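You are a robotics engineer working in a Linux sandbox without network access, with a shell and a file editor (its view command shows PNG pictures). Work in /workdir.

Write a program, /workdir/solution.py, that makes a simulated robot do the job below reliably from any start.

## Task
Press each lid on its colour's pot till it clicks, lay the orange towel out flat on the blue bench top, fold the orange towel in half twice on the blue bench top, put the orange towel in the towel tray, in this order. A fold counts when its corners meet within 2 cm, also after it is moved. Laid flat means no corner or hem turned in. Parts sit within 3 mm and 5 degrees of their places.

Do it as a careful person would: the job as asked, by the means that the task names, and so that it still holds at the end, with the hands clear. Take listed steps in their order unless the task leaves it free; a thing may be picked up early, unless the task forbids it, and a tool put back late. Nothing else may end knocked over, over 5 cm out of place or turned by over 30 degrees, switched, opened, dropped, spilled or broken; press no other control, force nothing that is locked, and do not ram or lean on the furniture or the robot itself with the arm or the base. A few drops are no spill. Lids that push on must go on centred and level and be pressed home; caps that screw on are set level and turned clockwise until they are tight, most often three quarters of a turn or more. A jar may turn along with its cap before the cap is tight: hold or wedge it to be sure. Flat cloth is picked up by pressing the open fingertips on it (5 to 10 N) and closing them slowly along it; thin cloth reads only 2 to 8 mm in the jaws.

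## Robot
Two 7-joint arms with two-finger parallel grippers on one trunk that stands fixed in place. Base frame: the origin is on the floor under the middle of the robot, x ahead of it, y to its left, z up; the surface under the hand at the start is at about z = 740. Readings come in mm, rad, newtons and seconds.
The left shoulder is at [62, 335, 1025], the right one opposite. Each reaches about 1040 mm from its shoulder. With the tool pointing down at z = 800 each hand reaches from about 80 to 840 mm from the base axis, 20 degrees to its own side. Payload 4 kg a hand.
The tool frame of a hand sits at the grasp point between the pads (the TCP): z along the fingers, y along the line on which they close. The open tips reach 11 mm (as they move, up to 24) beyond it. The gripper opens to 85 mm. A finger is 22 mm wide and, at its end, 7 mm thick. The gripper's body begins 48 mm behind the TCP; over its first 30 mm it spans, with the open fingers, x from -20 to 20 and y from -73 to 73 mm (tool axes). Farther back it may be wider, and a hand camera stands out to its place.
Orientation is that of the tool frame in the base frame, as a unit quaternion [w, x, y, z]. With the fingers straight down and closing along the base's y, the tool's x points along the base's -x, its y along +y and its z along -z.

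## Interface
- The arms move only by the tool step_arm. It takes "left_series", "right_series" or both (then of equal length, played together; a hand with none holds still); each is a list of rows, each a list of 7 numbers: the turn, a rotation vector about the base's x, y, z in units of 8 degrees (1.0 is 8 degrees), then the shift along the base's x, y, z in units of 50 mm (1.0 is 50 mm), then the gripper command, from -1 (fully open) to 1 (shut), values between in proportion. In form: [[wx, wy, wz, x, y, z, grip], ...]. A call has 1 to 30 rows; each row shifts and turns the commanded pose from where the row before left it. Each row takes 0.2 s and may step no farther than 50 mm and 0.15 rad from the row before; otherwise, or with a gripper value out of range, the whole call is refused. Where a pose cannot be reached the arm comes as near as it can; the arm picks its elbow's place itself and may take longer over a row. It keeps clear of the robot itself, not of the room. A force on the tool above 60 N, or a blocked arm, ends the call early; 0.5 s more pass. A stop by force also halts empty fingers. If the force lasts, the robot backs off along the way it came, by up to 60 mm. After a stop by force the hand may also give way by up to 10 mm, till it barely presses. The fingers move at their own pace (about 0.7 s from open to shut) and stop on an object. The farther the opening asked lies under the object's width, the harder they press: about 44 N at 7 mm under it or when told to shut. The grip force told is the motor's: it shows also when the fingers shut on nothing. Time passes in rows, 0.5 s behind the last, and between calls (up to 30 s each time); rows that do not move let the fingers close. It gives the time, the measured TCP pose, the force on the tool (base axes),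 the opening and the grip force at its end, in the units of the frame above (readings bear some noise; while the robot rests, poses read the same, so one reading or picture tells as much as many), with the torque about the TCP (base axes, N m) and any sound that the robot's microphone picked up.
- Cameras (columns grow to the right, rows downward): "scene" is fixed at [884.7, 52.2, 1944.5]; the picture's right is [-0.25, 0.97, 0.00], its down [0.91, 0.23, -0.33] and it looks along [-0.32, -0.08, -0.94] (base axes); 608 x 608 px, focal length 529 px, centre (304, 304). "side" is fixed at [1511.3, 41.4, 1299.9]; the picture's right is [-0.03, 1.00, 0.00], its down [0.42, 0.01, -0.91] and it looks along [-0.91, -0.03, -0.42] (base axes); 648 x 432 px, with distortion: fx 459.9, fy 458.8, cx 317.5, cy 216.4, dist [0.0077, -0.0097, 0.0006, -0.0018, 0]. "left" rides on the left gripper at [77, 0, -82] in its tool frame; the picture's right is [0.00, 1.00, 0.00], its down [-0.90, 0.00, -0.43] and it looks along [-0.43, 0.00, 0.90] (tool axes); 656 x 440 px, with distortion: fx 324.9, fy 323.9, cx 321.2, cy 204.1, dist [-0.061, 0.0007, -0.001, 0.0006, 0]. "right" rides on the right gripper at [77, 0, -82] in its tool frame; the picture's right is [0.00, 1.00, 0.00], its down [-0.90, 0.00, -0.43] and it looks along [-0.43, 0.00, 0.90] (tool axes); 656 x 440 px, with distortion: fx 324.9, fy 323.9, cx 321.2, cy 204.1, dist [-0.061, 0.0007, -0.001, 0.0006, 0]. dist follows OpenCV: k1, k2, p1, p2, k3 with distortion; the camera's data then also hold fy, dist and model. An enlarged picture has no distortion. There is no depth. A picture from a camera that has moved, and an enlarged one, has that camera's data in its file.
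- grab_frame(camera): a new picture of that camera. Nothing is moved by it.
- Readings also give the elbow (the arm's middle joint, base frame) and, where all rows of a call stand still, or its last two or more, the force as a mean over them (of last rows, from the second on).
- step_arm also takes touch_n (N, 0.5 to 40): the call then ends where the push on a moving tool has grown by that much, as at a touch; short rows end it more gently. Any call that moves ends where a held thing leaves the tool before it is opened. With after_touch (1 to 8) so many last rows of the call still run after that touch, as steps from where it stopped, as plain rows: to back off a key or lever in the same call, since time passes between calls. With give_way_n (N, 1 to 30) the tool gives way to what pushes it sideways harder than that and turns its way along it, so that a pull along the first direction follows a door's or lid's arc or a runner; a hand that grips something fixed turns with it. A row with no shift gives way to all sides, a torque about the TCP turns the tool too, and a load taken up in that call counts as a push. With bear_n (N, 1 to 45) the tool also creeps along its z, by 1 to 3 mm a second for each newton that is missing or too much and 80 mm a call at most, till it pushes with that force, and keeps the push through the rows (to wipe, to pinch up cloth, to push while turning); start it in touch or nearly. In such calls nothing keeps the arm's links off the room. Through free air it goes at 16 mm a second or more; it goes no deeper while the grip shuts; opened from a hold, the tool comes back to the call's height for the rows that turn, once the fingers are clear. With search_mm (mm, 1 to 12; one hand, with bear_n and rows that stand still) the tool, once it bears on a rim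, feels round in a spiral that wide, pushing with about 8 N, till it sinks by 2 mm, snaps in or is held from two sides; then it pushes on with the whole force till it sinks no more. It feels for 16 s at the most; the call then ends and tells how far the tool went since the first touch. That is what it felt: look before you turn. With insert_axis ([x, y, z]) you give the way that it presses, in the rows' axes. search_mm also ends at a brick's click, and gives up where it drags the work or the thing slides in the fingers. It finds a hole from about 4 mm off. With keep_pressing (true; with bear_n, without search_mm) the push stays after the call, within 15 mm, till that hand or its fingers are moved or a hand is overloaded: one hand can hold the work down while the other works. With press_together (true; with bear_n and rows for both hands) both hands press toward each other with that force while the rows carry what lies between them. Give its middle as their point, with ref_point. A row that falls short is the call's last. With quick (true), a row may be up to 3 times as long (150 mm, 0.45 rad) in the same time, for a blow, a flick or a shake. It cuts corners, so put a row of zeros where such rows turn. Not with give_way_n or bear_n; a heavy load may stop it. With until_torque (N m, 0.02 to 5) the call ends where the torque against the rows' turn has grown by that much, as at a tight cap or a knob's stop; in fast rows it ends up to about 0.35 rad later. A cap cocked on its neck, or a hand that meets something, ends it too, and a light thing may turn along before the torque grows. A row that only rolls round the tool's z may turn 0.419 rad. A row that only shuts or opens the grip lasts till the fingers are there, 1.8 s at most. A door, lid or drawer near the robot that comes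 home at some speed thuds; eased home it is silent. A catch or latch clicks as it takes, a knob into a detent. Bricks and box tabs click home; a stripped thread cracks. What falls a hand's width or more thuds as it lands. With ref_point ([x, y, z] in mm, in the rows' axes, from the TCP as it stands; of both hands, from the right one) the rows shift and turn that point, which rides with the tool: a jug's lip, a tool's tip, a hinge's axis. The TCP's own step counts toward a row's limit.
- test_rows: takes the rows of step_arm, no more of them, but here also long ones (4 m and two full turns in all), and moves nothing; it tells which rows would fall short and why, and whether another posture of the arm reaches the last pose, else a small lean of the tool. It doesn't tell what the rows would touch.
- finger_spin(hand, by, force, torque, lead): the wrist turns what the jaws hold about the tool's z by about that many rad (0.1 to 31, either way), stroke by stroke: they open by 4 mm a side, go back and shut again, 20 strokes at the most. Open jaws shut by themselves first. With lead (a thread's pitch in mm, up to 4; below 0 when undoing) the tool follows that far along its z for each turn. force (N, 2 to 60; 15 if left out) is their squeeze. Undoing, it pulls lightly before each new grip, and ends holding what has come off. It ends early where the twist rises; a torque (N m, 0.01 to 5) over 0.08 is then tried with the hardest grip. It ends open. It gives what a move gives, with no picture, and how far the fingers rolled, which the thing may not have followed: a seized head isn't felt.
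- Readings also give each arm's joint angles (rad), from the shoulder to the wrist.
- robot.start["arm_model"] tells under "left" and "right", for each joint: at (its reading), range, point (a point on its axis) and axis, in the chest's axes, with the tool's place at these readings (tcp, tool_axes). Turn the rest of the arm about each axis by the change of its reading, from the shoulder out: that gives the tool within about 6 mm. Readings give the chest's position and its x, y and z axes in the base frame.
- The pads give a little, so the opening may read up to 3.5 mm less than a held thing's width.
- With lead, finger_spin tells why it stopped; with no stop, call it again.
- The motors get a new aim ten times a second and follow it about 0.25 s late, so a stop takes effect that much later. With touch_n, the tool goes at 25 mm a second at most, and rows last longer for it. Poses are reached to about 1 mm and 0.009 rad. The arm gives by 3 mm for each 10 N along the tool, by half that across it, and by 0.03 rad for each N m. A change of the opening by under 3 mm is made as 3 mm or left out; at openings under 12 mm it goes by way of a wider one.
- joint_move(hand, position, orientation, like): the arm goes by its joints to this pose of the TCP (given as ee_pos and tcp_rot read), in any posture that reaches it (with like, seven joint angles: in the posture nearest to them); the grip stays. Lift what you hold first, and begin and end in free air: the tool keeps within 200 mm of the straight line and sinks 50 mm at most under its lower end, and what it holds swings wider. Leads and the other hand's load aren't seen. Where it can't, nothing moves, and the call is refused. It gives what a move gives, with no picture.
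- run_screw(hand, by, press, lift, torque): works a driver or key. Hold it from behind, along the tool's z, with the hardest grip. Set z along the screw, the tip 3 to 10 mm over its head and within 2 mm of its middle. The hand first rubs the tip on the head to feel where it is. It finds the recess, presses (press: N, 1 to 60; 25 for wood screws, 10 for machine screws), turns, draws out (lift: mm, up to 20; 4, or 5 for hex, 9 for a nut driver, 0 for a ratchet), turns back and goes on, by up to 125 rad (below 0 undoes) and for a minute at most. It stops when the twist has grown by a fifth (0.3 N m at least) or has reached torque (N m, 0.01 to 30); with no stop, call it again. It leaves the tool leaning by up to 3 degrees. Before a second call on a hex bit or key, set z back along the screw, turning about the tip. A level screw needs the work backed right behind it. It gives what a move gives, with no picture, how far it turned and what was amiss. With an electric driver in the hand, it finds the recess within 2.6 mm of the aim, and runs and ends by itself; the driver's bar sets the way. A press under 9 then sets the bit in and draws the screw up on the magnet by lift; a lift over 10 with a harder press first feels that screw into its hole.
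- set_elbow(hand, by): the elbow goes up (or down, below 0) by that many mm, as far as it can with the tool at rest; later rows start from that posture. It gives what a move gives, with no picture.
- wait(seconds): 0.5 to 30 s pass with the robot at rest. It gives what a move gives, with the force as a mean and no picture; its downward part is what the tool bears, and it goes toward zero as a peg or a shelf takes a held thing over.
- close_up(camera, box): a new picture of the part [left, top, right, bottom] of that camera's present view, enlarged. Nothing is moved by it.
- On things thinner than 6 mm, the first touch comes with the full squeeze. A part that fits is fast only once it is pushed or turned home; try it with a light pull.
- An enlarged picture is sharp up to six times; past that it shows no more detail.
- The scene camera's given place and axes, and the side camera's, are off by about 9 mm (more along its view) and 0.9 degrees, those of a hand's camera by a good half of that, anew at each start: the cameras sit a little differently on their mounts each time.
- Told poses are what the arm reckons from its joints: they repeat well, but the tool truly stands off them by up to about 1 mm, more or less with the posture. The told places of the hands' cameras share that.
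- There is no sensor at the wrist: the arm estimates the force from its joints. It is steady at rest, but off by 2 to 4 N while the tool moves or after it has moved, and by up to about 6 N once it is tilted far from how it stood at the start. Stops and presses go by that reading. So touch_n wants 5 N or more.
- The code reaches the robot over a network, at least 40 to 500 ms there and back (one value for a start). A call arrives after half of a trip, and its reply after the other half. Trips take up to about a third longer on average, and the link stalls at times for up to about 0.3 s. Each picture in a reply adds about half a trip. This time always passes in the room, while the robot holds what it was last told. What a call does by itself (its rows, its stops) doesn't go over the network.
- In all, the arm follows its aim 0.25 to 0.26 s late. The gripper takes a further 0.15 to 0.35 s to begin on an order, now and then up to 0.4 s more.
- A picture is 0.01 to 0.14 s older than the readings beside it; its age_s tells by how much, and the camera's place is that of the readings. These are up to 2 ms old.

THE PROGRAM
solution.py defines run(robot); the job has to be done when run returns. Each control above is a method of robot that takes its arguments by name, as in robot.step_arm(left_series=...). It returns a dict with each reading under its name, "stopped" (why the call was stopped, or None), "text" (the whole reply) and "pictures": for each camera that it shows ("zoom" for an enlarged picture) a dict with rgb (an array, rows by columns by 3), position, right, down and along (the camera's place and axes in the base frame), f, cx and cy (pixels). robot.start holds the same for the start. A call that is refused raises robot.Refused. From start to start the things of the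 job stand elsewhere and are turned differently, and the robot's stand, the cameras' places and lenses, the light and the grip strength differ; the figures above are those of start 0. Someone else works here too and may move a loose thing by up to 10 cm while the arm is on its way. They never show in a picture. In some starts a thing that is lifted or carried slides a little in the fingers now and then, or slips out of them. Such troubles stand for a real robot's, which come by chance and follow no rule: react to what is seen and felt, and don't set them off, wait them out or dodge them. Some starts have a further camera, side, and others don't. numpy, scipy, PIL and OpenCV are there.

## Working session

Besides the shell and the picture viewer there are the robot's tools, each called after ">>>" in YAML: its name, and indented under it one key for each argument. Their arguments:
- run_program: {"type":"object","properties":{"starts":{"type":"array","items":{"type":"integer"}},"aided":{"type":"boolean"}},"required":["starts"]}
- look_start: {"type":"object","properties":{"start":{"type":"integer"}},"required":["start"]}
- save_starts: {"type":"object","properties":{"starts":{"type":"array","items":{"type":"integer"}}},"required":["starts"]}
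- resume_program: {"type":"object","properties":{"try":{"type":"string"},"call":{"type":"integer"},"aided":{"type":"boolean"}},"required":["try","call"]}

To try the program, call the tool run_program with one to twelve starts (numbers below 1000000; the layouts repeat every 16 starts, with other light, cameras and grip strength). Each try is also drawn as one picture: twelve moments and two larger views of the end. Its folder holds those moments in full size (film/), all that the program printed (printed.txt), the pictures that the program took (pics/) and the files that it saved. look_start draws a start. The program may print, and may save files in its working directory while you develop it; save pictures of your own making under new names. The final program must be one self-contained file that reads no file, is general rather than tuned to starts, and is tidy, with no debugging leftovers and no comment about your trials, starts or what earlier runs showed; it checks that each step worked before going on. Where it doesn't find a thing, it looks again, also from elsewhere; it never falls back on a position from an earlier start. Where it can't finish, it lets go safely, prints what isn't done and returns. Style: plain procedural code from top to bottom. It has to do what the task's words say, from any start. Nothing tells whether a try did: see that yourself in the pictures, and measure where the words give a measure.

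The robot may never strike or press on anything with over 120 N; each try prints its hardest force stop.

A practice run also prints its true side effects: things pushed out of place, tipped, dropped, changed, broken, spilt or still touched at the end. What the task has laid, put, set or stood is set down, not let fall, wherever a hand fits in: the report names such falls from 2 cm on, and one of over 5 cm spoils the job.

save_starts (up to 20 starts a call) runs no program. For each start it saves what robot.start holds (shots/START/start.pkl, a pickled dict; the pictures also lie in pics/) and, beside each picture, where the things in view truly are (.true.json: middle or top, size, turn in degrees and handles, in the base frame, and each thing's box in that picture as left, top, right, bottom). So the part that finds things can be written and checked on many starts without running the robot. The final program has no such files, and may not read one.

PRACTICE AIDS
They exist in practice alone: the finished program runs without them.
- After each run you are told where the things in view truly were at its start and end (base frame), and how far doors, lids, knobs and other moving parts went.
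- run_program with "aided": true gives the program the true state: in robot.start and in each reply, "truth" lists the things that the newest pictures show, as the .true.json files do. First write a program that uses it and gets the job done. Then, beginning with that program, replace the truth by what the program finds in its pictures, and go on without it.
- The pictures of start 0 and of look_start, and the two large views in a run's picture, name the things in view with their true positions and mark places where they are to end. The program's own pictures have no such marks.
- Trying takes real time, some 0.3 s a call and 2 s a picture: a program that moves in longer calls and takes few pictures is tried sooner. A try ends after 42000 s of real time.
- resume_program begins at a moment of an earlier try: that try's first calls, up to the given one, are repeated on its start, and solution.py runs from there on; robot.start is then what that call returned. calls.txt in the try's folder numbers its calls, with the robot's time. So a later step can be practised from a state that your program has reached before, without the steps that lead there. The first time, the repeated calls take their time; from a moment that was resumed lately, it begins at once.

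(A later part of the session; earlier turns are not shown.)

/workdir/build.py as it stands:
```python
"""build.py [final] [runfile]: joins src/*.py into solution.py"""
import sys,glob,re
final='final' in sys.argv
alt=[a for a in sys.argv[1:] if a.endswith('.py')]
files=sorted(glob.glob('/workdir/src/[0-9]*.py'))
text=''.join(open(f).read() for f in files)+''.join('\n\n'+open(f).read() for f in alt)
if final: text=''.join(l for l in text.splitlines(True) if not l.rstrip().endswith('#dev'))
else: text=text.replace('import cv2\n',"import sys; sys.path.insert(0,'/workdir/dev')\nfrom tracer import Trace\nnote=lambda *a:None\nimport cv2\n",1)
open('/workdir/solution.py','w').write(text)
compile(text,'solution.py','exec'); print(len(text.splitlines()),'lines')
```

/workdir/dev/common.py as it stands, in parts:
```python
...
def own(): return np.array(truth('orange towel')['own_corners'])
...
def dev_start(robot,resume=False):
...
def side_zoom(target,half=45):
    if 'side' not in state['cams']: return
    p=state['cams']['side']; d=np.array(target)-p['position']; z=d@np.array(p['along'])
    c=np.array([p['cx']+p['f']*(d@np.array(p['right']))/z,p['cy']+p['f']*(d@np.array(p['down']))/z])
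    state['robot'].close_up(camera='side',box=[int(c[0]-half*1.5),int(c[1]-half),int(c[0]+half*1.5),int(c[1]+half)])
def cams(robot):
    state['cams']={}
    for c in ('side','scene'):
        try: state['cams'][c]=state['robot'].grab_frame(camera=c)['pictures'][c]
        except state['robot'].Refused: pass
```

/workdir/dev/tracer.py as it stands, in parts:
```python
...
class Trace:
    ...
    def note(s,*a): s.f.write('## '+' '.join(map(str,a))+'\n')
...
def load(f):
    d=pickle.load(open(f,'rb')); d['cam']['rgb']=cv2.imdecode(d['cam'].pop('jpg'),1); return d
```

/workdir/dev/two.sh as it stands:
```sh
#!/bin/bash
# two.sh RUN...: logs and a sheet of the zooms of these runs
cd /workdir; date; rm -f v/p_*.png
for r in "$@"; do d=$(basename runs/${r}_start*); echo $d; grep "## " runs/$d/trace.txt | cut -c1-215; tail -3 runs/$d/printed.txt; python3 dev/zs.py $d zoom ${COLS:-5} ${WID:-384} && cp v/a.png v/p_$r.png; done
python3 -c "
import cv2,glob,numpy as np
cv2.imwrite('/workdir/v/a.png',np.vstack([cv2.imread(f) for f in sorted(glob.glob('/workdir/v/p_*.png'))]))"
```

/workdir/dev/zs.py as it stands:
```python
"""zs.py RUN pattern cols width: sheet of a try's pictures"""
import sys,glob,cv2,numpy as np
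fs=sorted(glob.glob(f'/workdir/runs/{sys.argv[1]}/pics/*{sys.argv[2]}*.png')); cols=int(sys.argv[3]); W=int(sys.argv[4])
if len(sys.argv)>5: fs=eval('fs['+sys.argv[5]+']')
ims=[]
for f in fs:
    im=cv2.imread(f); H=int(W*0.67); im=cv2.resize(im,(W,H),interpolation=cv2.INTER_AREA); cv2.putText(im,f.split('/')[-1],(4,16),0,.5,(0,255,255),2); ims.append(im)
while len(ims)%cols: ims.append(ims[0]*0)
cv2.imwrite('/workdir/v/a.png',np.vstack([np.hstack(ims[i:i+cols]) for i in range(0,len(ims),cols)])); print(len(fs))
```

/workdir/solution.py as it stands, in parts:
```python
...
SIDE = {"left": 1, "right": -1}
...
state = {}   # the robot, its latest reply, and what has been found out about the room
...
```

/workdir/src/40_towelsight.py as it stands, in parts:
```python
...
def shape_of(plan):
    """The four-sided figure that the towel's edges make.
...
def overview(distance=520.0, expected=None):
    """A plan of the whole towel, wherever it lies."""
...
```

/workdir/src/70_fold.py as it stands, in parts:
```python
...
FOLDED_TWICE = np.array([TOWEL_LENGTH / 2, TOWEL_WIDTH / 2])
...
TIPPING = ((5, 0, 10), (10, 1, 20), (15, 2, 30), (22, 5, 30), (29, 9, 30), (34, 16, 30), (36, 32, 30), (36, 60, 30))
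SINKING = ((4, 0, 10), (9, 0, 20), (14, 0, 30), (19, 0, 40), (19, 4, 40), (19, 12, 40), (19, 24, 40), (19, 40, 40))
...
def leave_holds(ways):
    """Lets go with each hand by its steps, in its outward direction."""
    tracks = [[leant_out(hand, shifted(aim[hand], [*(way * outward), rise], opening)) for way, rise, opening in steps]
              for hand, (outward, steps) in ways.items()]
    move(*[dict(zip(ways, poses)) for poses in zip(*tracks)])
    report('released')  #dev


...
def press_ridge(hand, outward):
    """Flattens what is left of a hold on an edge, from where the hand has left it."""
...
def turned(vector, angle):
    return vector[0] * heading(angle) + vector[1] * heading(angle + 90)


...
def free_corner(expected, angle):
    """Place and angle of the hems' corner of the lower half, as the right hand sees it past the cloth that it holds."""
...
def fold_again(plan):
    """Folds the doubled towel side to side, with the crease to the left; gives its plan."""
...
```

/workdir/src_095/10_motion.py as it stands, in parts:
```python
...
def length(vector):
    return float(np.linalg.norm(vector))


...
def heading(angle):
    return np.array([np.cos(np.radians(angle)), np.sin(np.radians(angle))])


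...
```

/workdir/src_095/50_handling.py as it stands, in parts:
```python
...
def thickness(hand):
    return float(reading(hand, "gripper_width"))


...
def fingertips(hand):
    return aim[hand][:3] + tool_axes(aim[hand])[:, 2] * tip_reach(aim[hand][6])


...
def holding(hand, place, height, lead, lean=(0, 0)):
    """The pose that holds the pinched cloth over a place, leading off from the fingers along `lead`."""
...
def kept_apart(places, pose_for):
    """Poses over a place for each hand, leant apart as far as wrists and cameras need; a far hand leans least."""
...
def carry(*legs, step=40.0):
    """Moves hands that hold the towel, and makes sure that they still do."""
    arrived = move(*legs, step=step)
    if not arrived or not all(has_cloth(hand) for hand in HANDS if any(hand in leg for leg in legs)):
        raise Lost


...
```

View /workdir/v/a.png

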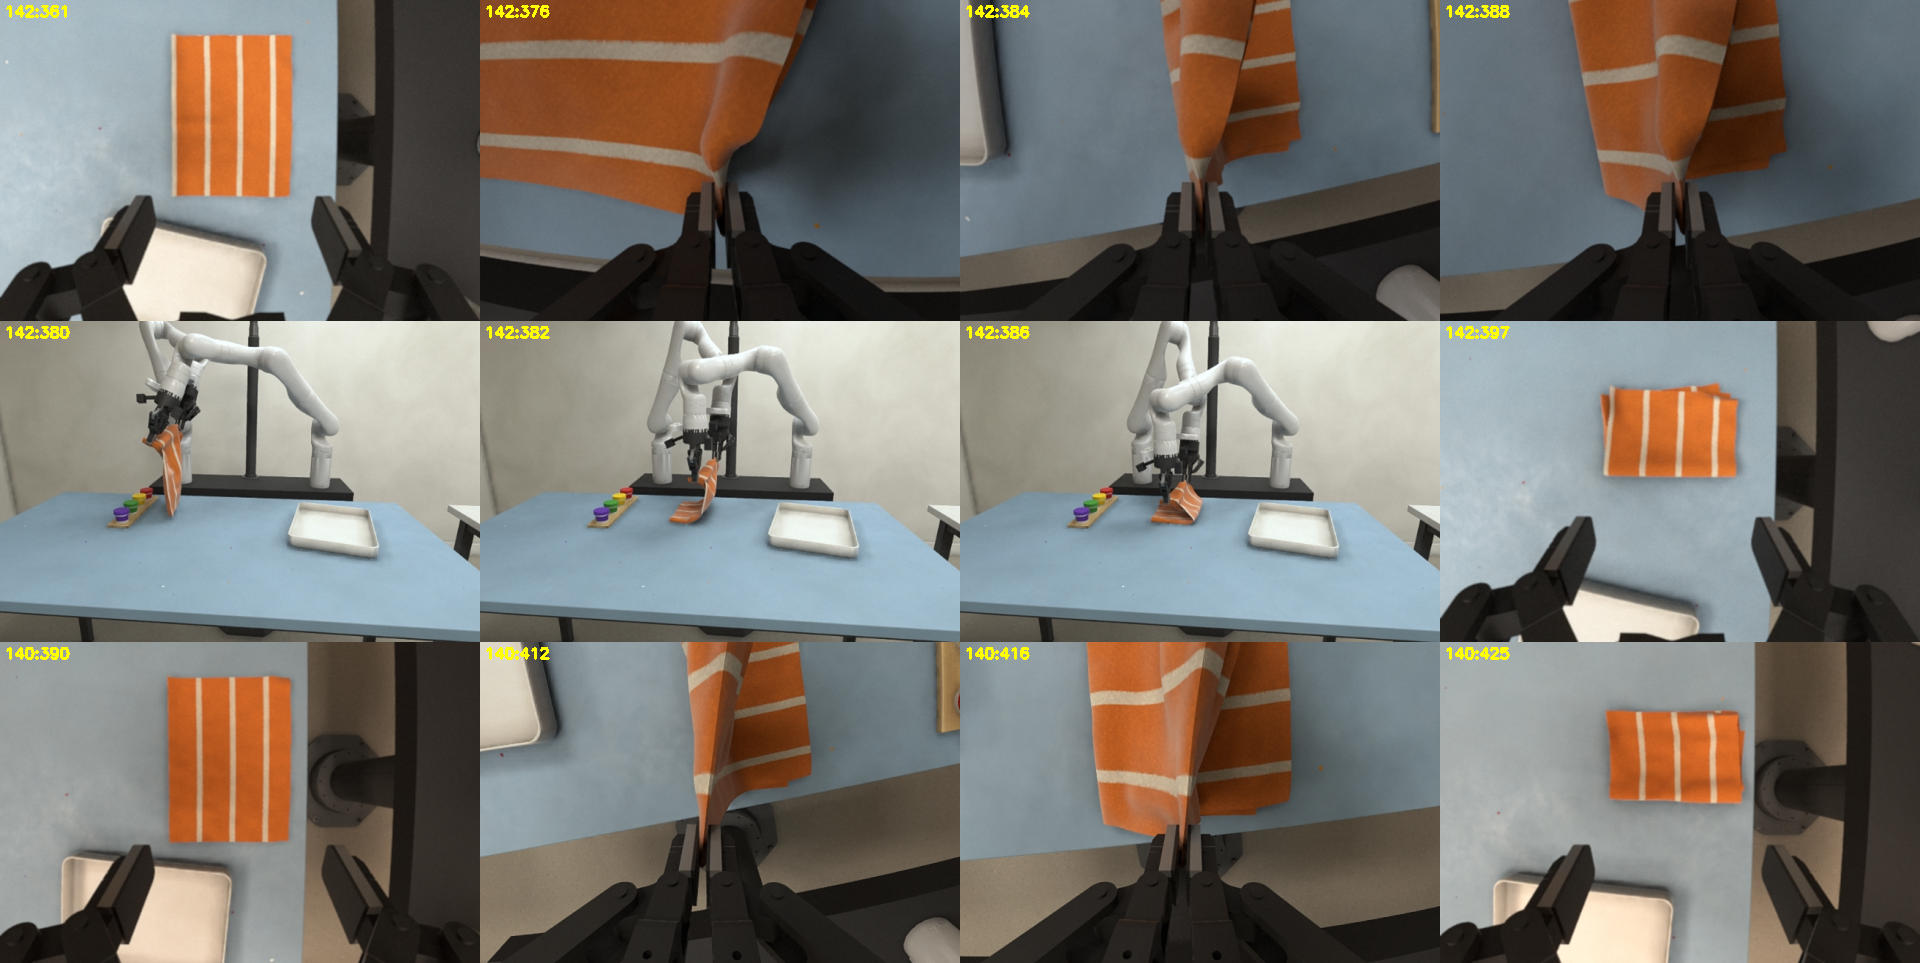

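```bash
cd /workdir && cat > dev/exp39.py <<'E'
import os
f3=lambda v:'('+' '.join(f'{x:3.0f}' for x in v)+')'
def lg(tag):
    o=own()-[0,0,740]; T,B,t,b=state['ids']; p=fingertips('right')-[0,0,740]
    note('LG',tag,'tip',f3(p),'T',f3(o[T]),'B',f3(o[B]),'b',f3(o[b]),'t',f3(o[t]),'b-t',f3(o[b]-o[t]),'most',round(max(length(p-q) for p in o for q in o)),thickness('right'),thickness('left'))
def report(tag): pass
def name_corners():
    o=own(); R=np.argsort(o[:,1])[:2]; L=np.argsort(o[:,1])[2:]
    T,B=R[np.argsort(o[R,0])]; t=[i for i in L if {i,T} in ({0,1},{2,3})][0]; b=[i for i in L if i!=t][0]
    state['ids']=(T,B,t,b)
def side_holds(holds, corner, angle, way, height, lag, drop):
    places = {hand: corner + turned([0, way], angle) + turned(hold, angle - lag) for hand, hold in holds.items()}
    heights = {"right": height, "left": height - drop}
    return kept_apart(places, lambda hand, lean: holding(hand, places[hand], heights[hand], -SIDE[hand] * heading(angle - lag), lean))
def zm():
    if 'side' in state['cams']: side_zoom((fingertips('left')+fingertips('right'))*[.5,.5,.25]+[0,0,370],40+(fingertips('right')[2]-740)/5)
BACK=[((94,134,11,29),(92,126,10,29),(56,82,6,20)),((26,42,2,7),(-4,9,0,0))]
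OLD=[((-148,264,11,29),(-24,238,11,29),(20,216,11,29),(62,172,11,29))]+BACK
D1=[((-161,264,0,0),(-51,225,0,0),(49,180,0,0),(134,134,0,0))]+BACK
D2=[((-161,264,0,0),(-51,215,0,0),(49,160,0,0),(170,90,0,0)),((134,134,3,10),*BACK[0]),BACK[1]]
V={98:[OLD,D2,D1]}
def lay(holds,corner,path):
    angle=0
    way,h,lag,drop=path[0][0]
    carry(side_holds(holds,corner,0,way,h+18,lag,drop),{'rows':3},step=30); lg('hang')
    for index, stations in enumerate(path):
        if index: corner, angle = free_corner(corner, angle)
        carry(*[side_holds(holds, corner, angle, *station) for station in stations], step=16)
        lg(f'station {index}'); zm()
    return corner,angle
def lay_doubled(holds,start,start_angle):
    corner=np.array([start[0],state['middle']-40]); paths=V[state['run']]
    for k,path in enumerate(paths):
        way=path[0][0][0]; note('PATH',k)
        carry(*[side_holds(holds, start + part * (corner + [0, way] - start), (1 - part) * start_angle, 0, 40 + part * 242, 0,0) for part in np.linspace(0.2, 1, 5)], step=30)
        start,start_angle=lay(holds,corner,path)
    angle=start_angle
    leave_holds({"left": (heading(angle), TIPPING)}); lg('left gone'); zm()
    leave_holds({"right": (heading(angle - 90), SINKING)}); lg('right gone')
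    press_ridge("right", heading(angle - 90)); lg('pressed'); zm()
    return start + turned(FOLDED_TWICE / 2, angle)
def run(robot):
    dev_start(robot,True); state['half width']=240; cams(robot)
    state['run']=int(os.path.basename(os.getcwd()).split('_')[0]); name_corners(); lg('start')
    plan=overview(430,own().mean(0)[:2]+[100,0])
    try:
        plan=fold_again(plan); shape_of(plan); note('STAGE fold2')
    except Lost: note('LOST',__import__('traceback').format_exc().split('File')[-2:])
E
python3 - <<'E'
import glob,pickle,sys,numpy as np
sys.path.insert(0,'/workdir/dev')
M=pickle.load(open('/workdir/dev/mounts.pkl','rb'))
for r in glob.glob('/workdir/runs/097_*'):
    M[int(r.split('start')[-1])]=pickle.load(open(sorted(glob.glob(r+'/shot_*.pkl'))[-1],'rb'))['mount']
pickle.dump(M,open('/workdir/dev/mounts.pkl','wb')); print(sorted(M)); print(M[140])
E
python3 build.py dev/common.py dev/exp39.py; sed -n '388,392p' runs/097_start140/calls.txt | cut -c1-100
```

```text
[0, 1, 2, 3, 4, 5, 6, 8, 10, 12, 13, 15, 32, 33, 34, 35, 36, 37, 38, 40, 42, 45, 46, 47, 105, 112, 113, 114, 115, 116, 117, 120, 122, 124, 125, 126, 131, 133, 134, 135, 136, 137, 138, 139, 140, 141, 142, 143]
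{'left': array([ 4.65730692e+00, -1.25560320e+00,  3.00856313e+00,  4.69705217e-04,
       -2.25685646e-03, -1.49483771e-03]), 'right': array([ 4.58418705e+00,  6.11275566e+00, -3.64737091e+00, -9.90782285e-04,
       -1.18944977e-03,  1.81745176e-03])}
1768 lines
388 862.1 s step_arm
389 863.2 s step_arm
390 863.7 s grab_frame
391 868.0 s step_arm
392 870.5 s step_arm
```

>>> resume_program:
  try: "097_start140"
  call: 389
  aided: true

```text
start 140: the program ran to its end; ended at 987 s after 67 calls; force stops 0; side effects: none; picture: runs/098_start140/film.png
truly, at the start (base frame, mm): red pot lid middle [489.0, -456.0, 746.0], turned -20.0 degrees; yellow pot lid middle [777.0, -409.0, 746.0], turned 74.0 degrees; green pot lid middle [696.0, -499.0, 746.0], turned 34.0 degrees; purple pot lid middle [593.0, -612.0, 746.0], turned -123.0 degrees; orange towel middle [624.0, -56.0, 758.0], its own corners [[622.0, -83.0, 741.0], [691.0, -140.0, 758.0], [723.0, -34.0, 741.0], [560.0, 68.0, 741.0]], 24% lying open; blue bench top top [730.0, -50.0, 740.0], turned -90.0 degrees; tray top [666.0, 261.0, 744.0], turned -96.0 degrees; towel tray middle [666.0, 261.0, 757.0], turned -96.0 degrees
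truly, at the end (base frame, mm): red pot lid middle [456.0, -350.0, 783.0], turned -6.0 degrees; yellow pot lid middle [532.0, -350.0, 783.0], turned 78.0 degrees; green pot lid middle [608.0, -350.0, 783.0], turned 49.0 degrees; purple pot lid middle [684.0, -350.0, 783.0], turned -96.0 degrees; orange towel middle [537.0, -62.0, 746.0], its own corners [[441.0, -133.0, 745.0], [435.0, -123.0, 741.0], [439.0, -142.0, 741.0], [445.0, -133.0, 744.0]], 26% lying open; blue bench top top [730.0, -50.0, 740.0], turned -90.0 degrees; tray top [666.0, 261.0, 744.0], turned -96.0 degrees; towel tray middle [666.0, 261.0, 757.0], turned -96.0 degrees
```

```bash
cd /workdir && bash dev/two.sh 098 2>&1 | tail -60
```

```text
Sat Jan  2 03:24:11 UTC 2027
098_start140
## LG start tip (393 -555 247) T (404 -188   2) B (407 -189   1) b (407 104   2) t (405 106   4) b-t (  2  -2  -2) most 295 85.3 85.3
## shape [511. -43.] -90 [293.7 216.7] [1.9 2.2] [0.7 0.6 4.5 4.4] 1.3
## undisturbed 1.0
## undisturbed 1.0
## edge was [ 416.1 -191. ]
## edge is [ 416.1 -190. ]
## slack [('right', 6.1, 10.0), ('left', 2.3, 9.4)]
## pinched right [ 416. -190.] w 4.9 g 24.2 lean 6 twist 180
## pinched left [ 620. -162.] w 2.3 g 23.7 lean 14 twist 82
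## layers right 4.9 0.0
## layers left 2.3 0.0
## PATH 0
## LG hang tip (425 -247 287) T (412 -245 285) B (420 -247 282) b (410 -244  30) t (410 -223  39) b-t (  0 -21  -9) most 255 4.9 2.3
## LG station 0 tip (423 -35 175) T (410 -34 177) B (417 -36 172) b (402 -162   1) t (398 -143   1) b-t (  4 -19   0) most 218 4.3 2.3
## corner [ 400. -166.] -1.7 0.2
## LG station 1 tip (420 -71  84) T (407 -70  86) B (415 -71  81) b (402 -162   1) t (398 -142   1) b-t (  4 -20   0) most 125 4.3 2.3
## corner [ 399. -165.] -1.7 0.5
## LG station 2 tip (415 -128  12) T (401 -129  13) B (409 -129   8) b (400 -159   1) t (396 -139   1) b-t (  4 -20   0) most 32 4.3 2.3
## PATH 1
## LG hang tip (417 -255 287) T (404 -257 285) B (412 -257 282) b (425 -244  25) t (417 -231  33) b-t (  8 -13  -8) most 261 4.3 2.3
## LG station 0 tip (416  75  92) T (403  74  93) B (410  73  88) b (438 -149   1) t (433 -132   1) b-t (  5 -17   0) most 244 4.3 2.3
## corner [ 437. -149.] 5.7 0.5
## LG station 1 tip (445 -53  84) T (432 -54  85) B (440 -54  80) b (436 -136   1) t (433 -118   1) b-t (  3 -18   0) most 117 4.3 2.3
## corner [ 436. -139.] 3.7 0.3
## LG station 2 tip (447 -101  11) T (434 -103  12) B (442 -102   7) b (436 -136   2) t (433 -118   1) b-t (  3 -18   1) most 35 4.3 2.3
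## PATH 2
## LG hang tip (416 -255 287) T (404 -256 285) B (413 -257 282) b (430 -257  24) t (422 -249  32) b-t (  8  -8  -8) most 262 4.3 2.3
## LG station 0 tip (416  39 136) T (403  38 138) B (410  37 132) b (439 -147   1) t (435 -128   1) b-t (  4 -19   0) most 233 4.3 2.3
## corner [ 438. -148.] 6.6 0.8
## LG station 1 tip (446 -50  84) T (432 -52  86) B (440 -52  80) b (438 -142   1) t (434 -123   1) b-t (  4 -19   0) most 124 4.3 2.3
## corner [ 439. -146.] 6.6 0.5
## LG station 2 tip (448 -108  12) T (435 -111  13) B (443 -110   8) b (438 -142   1) t (434 -124   1) b-t (  4 -18   0) most 33 4.3 2.3
## LG left gone tip (448 -108  12) T (436 -111  13) B (444 -110   8) b (438 -142   2) t (435 -123   1) b-t (  3 -19   1) most 33 4.3 30.4
## LG right gone tip (451 -127  53) T (438 -125  10) B (443 -122   4) b (439 -142   1) t (435 -123   1) b-t (  4 -19   0) most 21 40.3 30.4
## LG pressed tip (451 -141  54) T (441 -133   5) B (445 -133   4) b (439 -142   1) t (435 -123   1) b-t (  4 -19   0) most 19 40.3 30.4
## shape [539. -62.] 4 [219.5 146.4] [10.7  9.7] [3.9 6.1 2.7 1.2] 1.2
## STAGE fold2
11
```

```bash
cd /workdir && cat dev/exp39.py && cat src/70_fold.py
```

```text
import os
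f3=lambda v:'('+' '.join(f'{x:3.0f}' for x in v)+')'
def lg(tag):
    o=own()-[0,0,740]; T,B,t,b=state['ids']; p=fingertips('right')-[0,0,740]
    note('LG',tag,'tip',f3(p),'T',f3(o[T]),'B',f3(o[B]),'b',f3(o[b]),'t',f3(o[t]),'b-t',f3(o[b]-o[t]),'most',round(max(length(p-q) for p in o for q in o)),thickness('right'),thickness('left'))
def report(tag): pass
def name_corners():
    o=own(); R=np.argsort(o[:,1])[:2]; L=np.argsort(o[:,1])[2:]
    T,B=R[np.argsort(o[R,0])]; t=[i for i in L if {i,T} in ({0,1},{2,3})][0]; b=[i for i in L if i!=t][0]
    state['ids']=(T,B,t,b)
def side_holds(holds, corner, angle, way, height, lag, drop):
    places = {hand: corner + turned([0, way], angle) + turned(hold, angle - lag) for hand, hold in holds.items()}
    heights = {"right": height, "left": height - drop}
    return kept_apart(places, lambda hand, lean: holding(hand, places[hand], heights[hand], -SIDE[hand] * heading(angle - lag), lean))
def zm():
    if 'side' in state['cams']: side_zoom((fingertips('left')+fingertips('right'))*[.5,.5,.25]+[0,0,370],40+(fingertips('right')[2]-740)/5)
BACK=[((94,134,11,29),(92,126,10,29),(56,82,6,20)),((26,42,2,7),(-4,9,0,0))]
OLD=[((-148,264,11,29),(-24,238,11,29),(20,216,11,29),(62,172,11,29))]+BACK
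D1=[((-161,264,0,0),(-51,225,0,0),(49,180,0,0),(134,134,0,0))]+BACK
D2=[((-161,264,0,0),(-51,215,0,0),(49,160,0,0),(170,90,0,0)),((134,134,3,10),*BACK[0]),BACK[1]]
V={98:[OLD,D2,D1]}
def lay(holds,corner,path):
    angle=0
    way,h,lag,drop=path[0][0]
    carry(side_holds(holds,corner,0,way,h+18,lag,drop),{'rows':3},step=30); lg('hang')
    for index, stations in enumerate(path):
        if index: corner, angle = free_corner(corner, angle)
        carry(*[side_holds(holds, corner, angle, *station) for station in stations], step=16)
        lg(f'station {index}'); zm()
    return corner,angle
def lay_doubled(holds,start,start_angle):
    corner=np.array([start[0],state['middle']-40]); paths=V[state['run']]
    for k,path in enumerate(paths):
        way=path[0][0][0]; note('PATH',k)
        carry(*[side_holds(holds, start + part * (corner + [0, way] - start), (1 - part) * start_angle, 0, 40 + part * 242, 0,0) for part in np.linspace(0.2, 1, 5)], step=30)
        start,start_angle=lay(holds,corner,path)
    angle=start_angle
    leave_holds({"left": (heading(angle), TIPPING)}); lg('left gone'); zm()
    leave_holds({"right": (heading(angle - 90), SINKING)}); lg('right gone')
    press_ridge("right", heading(angle - 90)); lg('pressed'); zm()
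    return start + turned(FOLDED_TWICE / 2, angle)
def run(robot):
    dev_start(robot,True); state['half width']=240; cams(robot)
    state['run']=int(os.path.basename(os.getcwd()).split('_')[0]); name_corners(); lg('start')
    plan=overview(430,own().mean(0)[:2]+[100,0])
    try:
        plan=fold_again(plan); shape_of(plan); note('STAGE fold2')
    except Lost: note('LOST',__import__('traceback').format_exc().split('File')[-2:])


# ---------------------------------------------------------------- folding it and putting it away

FOLDED_ONCE = np.array([TOWEL_WIDTH, TOWEL_LENGTH / 2])
FOLDED_TWICE = np.array([TOWEL_LENGTH / 2, TOWEL_WIDTH / 2])
GRIP_MARGIN = 20.0                   # between a hold on a crease and the towel's edge
EDGE_DEPTH = 41.0                    # how far in from its side the folded towel is held
TOWEL_TIME = 2500.0                  # seconds after which no fresh attempt at the towel is begun

# Ways to leave a hold, as steps outward, upward and in the opening: tipping its ridge over, or letting it sink.
TIPPING = ((5, 0, 10), (10, 1, 20), (15, 2, 30), (22, 5, 30), (29, 9, 30), (34, 16, 30), (36, 32, 30), (36, 60, 30))
SINKING = ((4, 0, 10), (9, 0, 20), (14, 0, 30), (19, 0, 40), (19, 4, 40), (19, 12, 40), (19, 24, 40), (19, 40, 40))

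# The way of the holds in the second fold, with a look between its stretches: to the left, height, lag of the left hand.
FOLD_PATH = (((-148, 264, 11), (-24, 238, 11), (20, 216, 11), (62, 172, 11)), ((94, 134, 11), (92, 126, 10), (56, 82, 6)),
             ((26, 42, 2), (-4, 9, 0)))

# The way of the hold into the tray: its place along and across the tray, its height, and how the towel then lies turned.
TRAY_PATH = ((-66, -90, 62, 55), (-38, -22, 62, 40), (14, 30, 58, 20), (58, 55, 40, 10), (85, 64, 13, 5))


def neatly_folded(shape, sizes, slack=0):
    """Whether the layers lie on each other so well that they cover hardly more than one of them does."""
    excess = shape["sizes"] - sizes
    return max(-excess.min() - 20, excess.max() - 5, *(shape["ends"] - 15), *(shape["gaps"] - 14), 4 * shape["stray"] - 16) < slack


def leave_holds(ways):
    """Lets go with each hand by its steps, in its outward direction."""
    tracks = [[leant_out(hand, shifted(aim[hand], [*(way * outward), rise], opening)) for way, rise, opening in steps]
              for hand, (outward, steps) in ways.items()]
    move(*[dict(zip(ways, poses)) for poses in zip(*tracks)])
    report('released')  #dev


def fold_across(plan):
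    """Folds the flat towel hem to hem, with the crease away from the robot; gives its plan."""
    for count in range(3):
        shape = shape_of(plan)
        if not lies_flat(shape):
            break
        along, line = shape["along"], left_of(shape["along"])
        ends = {hand: shape["centre"] + SIDE[hand] * line * (TOWEL_WIDTH / 2 - GRIP_MARGIN) for hand in HANDS}
        grips = {hand: (on_stripe(plan, end, -along), -along, -SIDE[hand] * line) for hand, end in ends.items()}
        if pinch(grips, 8, None if count else plan):
            toward_left_arm = np.clip(-20 - state["middle"], 0, max(0, state["half width"] - 167))
            crease, span = strip_place(max(232, 560 - state["near"]), toward_left_arm), held_line()[1]
            path = laying_path(crease, heading(0), TOWEL_LENGTH / 2 - 8)
            hoist(path[0][0], path[0][1] + 18, span, 90)
            carry(both_holding(*path[0], span), {"rows": 3}, step=20)
            carry(*[both_holding(*station, span) for station in path[1:]], step=18)
            leave_holds(dict.fromkeys(HANDS, (heading(0), TIPPING)))
            return overview(430, crease - [100, 0])
        plan = overview()
    raise Lost


def sweep_poses(hand, edge, inward, depth, yaw, pile):
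    """Poses that keep a fingertip `depth` in from an edge, on cloth `pile` high, while the other sweeps in on the bench.

    The hand leans along the edge only where its reach demands it, as the lowest layer slips under a slanting fingertip.
    """
    along, widest = left_of(inward), min(depth + 16, OPEN)
    for slant in sorted(range(-40, 41, 2), key=abs):
        poses = []
        for width in np.linspace(widest, 0, round(widest / 4) + 1):
            tilt = min(6, np.degrees(np.arctan(pile / (width + 7))))
            at = tips_pose(edge + (depth - width / 2) * inward, 0, yaw, width, slant * along + tilt * inward)
            poses.append(shifted(at, [0, 0, 11 * (np.sin(np.radians(abs(slant))) - np.sin(np.radians(length(at[3:5])))) - 2]))
        if all(within_reach(hand, at) for at in (shifted(poses[0], [0, 0, 45]), shifted(poses[-1], [0, 0, EASING]))):
            return poses
    raise Lost


def holds_all_layers(hand, inward):
    """Whether the hand has cloth and has left no layer lying on the bench outside its fingers."""
    outside_fingers = patch(fingertips(hand)[:2], unit(tool_axes(aim[hand])[:2, 0]), range(-2, 13, 2), -inward, range(10, 17, 2))
    seen = share(plan_of(snap(hand)), "orange", outside_fingers)
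    note('layers', hand, thickness(hand), round(seen, 2))  #dev
    return has_cloth(hand) and seen < 0.3


def take_edges(plan, edges, line):
    """Takes all layers of the towel at an edge with each hand and lifts them a little; tells whether it has them.

    Loose layers do not follow a pinch from above, so one fingertip pins them and the other sweeps them up against it.
    """
    empty = list(edges)
    for count in range(3):
        hover({hand: sweep_poses(hand, *edges[hand])[0] for hand in empty})
        seen = {hand: plan_of(snap(hand), BENCH + 3) for hand in empty}
        if plan and not count and not all(undisturbed(plan, close_plan) for close_plan in seen.values()):
            return False
        if "right" in empty:
            note('edge was', np.round(edges['right'][0], 1))  #dev
            edges["right"] = (edge_near(seen["right"], *edges["right"][:2], 20), *edges["right"][1:])
            note('edge is', np.round(edges['right'][0], 1))  #dev
        tracks = {hand: sweep_poses(hand, *edges[hand]) for hand in empty}
        touch_down({hand: tracks[hand][0] for hand in empty}, 12)
        report('down')  #dev
        rows = max(len(tracks[hand]) for hand in empty)
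        move({"rows": 4}, *[{hand: shifted(tracks[hand][max(0, len(tracks[hand]) - left)], [0, 0, aim[hand][2] - tracks[hand][0][2]])
                             for hand in empty} for left in range(rows - 1, 0, -1)], bear_n=10)
        report('shut')  #dev
        ease_up({hand: (edges[hand][0], None, -SIDE[hand] * line) for hand in empty})
        move({hand: leant_out(hand, shifted(aim[hand], [0, 0, BENCH + 32 - fingertips(hand)[2]])) for hand in edges}, step=10)
        report('eased')  #dev
        empty = [hand for hand in edges if not holds_all_layers(hand, edges[hand][1])]
        if not empty:
            return True
        move({hand: shifted(aim[hand], [0, 0, -24]) for hand in edges}, step=10)
        leave_holds({hand: (-edges[hand][1], SINKING) for hand in (empty if count < 2 else edges)})
    return False


def press_ridge(hand, outward):
    """Flattens what is left of a hold on an edge, from where the hand has left it."""
    at = aim[hand]
    report('before press')  #dev
    move({hand: shifted(at, [*(8 * outward), -16])}, {hand: shifted(at, [*(14 * outward), -44]), "step": 6}, {"rows": 2}, step=20)
    report('pressed')  #dev
    move({hand: shifted(at, [*(14 * outward), 0])}, step=20)
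    report('after press')  #dev


def turned(vector, angle):
    return vector[0] * heading(angle) + vector[1] * heading(angle + 90)


def side_holds(holds, corner, angle, way, height, lag):
    """Poses that hold the towel's side `way` to the left of where it would lie with its corner at that place and angle.

    The left hand has the stiff first crease, which bends in a wider arc, so it stays lower and lags by an angle.
    """
    places = {hand: corner + turned([0, way], angle) + turned(hold, angle - lag) for hand, hold in holds.items()}
    heights = {"right": height, "left": height - np.interp(height, (20, 110), (0, 29))}
    return kept_apart(places, lambda hand, lean: holding(hand, places[hand], heights[hand], -SIDE[hand] * heading(angle - lag), lean))


def free_corner(expected, angle):
    """Place and angle of the hems' corner of the lower half, as the right hand sees it past the cloth that it holds."""
    plan = plan_of(snap("right"))
    start, line, scatter = fit_line(np.array([edge_near(plan, expected + way * heading(angle), heading(angle + 90), 70)
                                              for way in (40, 60, 80, 100)]))
    on_side = start + (expected - start) @ line * line
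    corner = edge_near(plan, on_side + 20 * left_of(line), line, 40) - 20 * left_of(line)
    note('corner', np.round(corner), round(angle_of(line), 1), round(scatter, 1))  #dev
    return (corner, angle_of(line)) if scatter < 3 and line @ heading(angle) > 0.94 else (expected, angle)


def lay_doubled(holds, start, start_angle):
    """Lays the hanging towel's lower half down to the left, then comes back and puts the held corners on the free ones."""
    corner, angle = np.array([start[0], state["middle"] - 17]), 0
    way, _, lag = FOLD_PATH[0][0]
    carry(*[side_holds(holds, start + part * (corner + [0, way] - start), (1 - part) * start_angle, 0, 40 + part * 242, part * lag)
            for part in np.linspace(0.2, 1, 5)], {"rows": 3}, step=30)
    report('hanging')  #dev
    for index, stations in enumerate(FOLD_PATH):
        if index:
            corner, angle = free_corner(corner, angle)
        carry(*[side_holds(holds, corner, angle, *station) for station in stations], step=16)
        report('station')  #dev
    leave_holds({"left": (heading(angle), TIPPING), "right": (heading(angle - 90), SINKING)})
    press_ridge("right", heading(angle - 90))
    return corner + turned(FOLDED_TWICE / 2, angle)


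def fold_again(plan):
    """Folds the doubled towel side to side, with the crease to the left; gives its plan."""
    for count in range(4):
        shape = shape_of(plan)
        if not neatly_folded(shape, FOLDED_ONCE, 20 if count else 5):
            break
        angle = wrap(angle_of(shape["along"]) + 90, 180)
        line, across = heading(angle), heading(angle + 90)
        hem, crease = (nearest(shape["corners"], shape["centre"] + way * line - 110 * across, 200) for way in (-100, 100))
        edges = {"right": (hem + 14 * line, across, EDGE_DEPTH, angle + 180, 2),
                 "left": (crease + (GRIP_MARGIN + 6) * across, heading(angle + 188), 22, angle + 98, 2)}
        if take_edges(None if count else plan, edges, line):
            hem = edges["right"][0] - 14 * line
            holds = {hand: turned(fingertips(hand)[:2] - hem, -angle) for hand in HANDS}
            return overview(400, lay_doubled(holds, hem, angle))
        plan = overview(430, shape["centre"])
    raise Lost


def draw_into_tray(angle):
    """Draws the held towel, which lies at that angle, over the bench and the tray's rim; hanging, its layers would part."""
    centre, along, _ = state["tray"]
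    tray_angle = angle_of(along)
    start = np.array([*turned(fingertips("left")[:2] - centre, -tray_angle), 30, angle - tray_angle])
    at_wall = np.array([min(-72, start[0] / 2 - 33), -165, 58, 55])
    carry(*[{"left": holding("left", centre + turned(place, tray_angle), height, -heading(tray_angle + turn))}
            for *place, height, turn in ((2 * start + at_wall) / 3, at_wall, *TRAY_PATH)], step=14)
    report('laid')  #dev
    leave_holds({"left": (along, SINKING)})


def put_in_tray(plan):
    """Takes the folded towel into the tray by the corner where its creases meet, and checks that it lies there as neatly."""
    find_tray([state["tray"][0]] + tray_spots())
    for count in range(4):
        shape = shape_of(plan)
        if not neatly_folded(shape, FOLDED_TWICE, 6 if count else 0):
            break
        along, angle = shape["along"], angle_of(shape["along"])
        edge = nearest(shape["corners"], shape["centre"] + turned(FOLDED_TWICE / 2, angle), 200) - 27 * left_of(along)
        if take_edges(None if count else plan, {"left": (edge, -along, 32, angle + 90, 4)}, along):
            draw_into_tray(angle)
            shape = shape_of(overview(400, state["tray"][0]))
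            if neatly_folded(shape, FOLDED_TWICE, 1) and max(outside("tray", corner) for corner in shape["corners"]) < 0:
                return
            break
        plan = overview(400, shape["centre"])
    raise Lost


def see_to_towel():
    """Spreads, folds and puts away the towel, beginning again wherever a step has gone wrong."""
    find_free_strip()
    state["deadline"] = state["reply"]["time"] + TOWEL_TIME
    stacked = False
    while state["reply"]["time"] < state["deadline"]:
        plan = spread_towel(stacked)
        note('STAGE flat')  #dev
        try:
            plan = fold_across(plan)
            note('STAGE fold1')  #dev
            plan = fold_again(plan)
            note('STAGE fold2')  #dev
            put_in_tray(plan)
            note('STAGE tray')  #dev
            return
        except Lost:
            note('LOST', __import__('traceback').format_exc().split('File')[-2:])  #dev
            put_down()
            stacked = True
    raise Trouble("the towel did not come out neatly folded")
```

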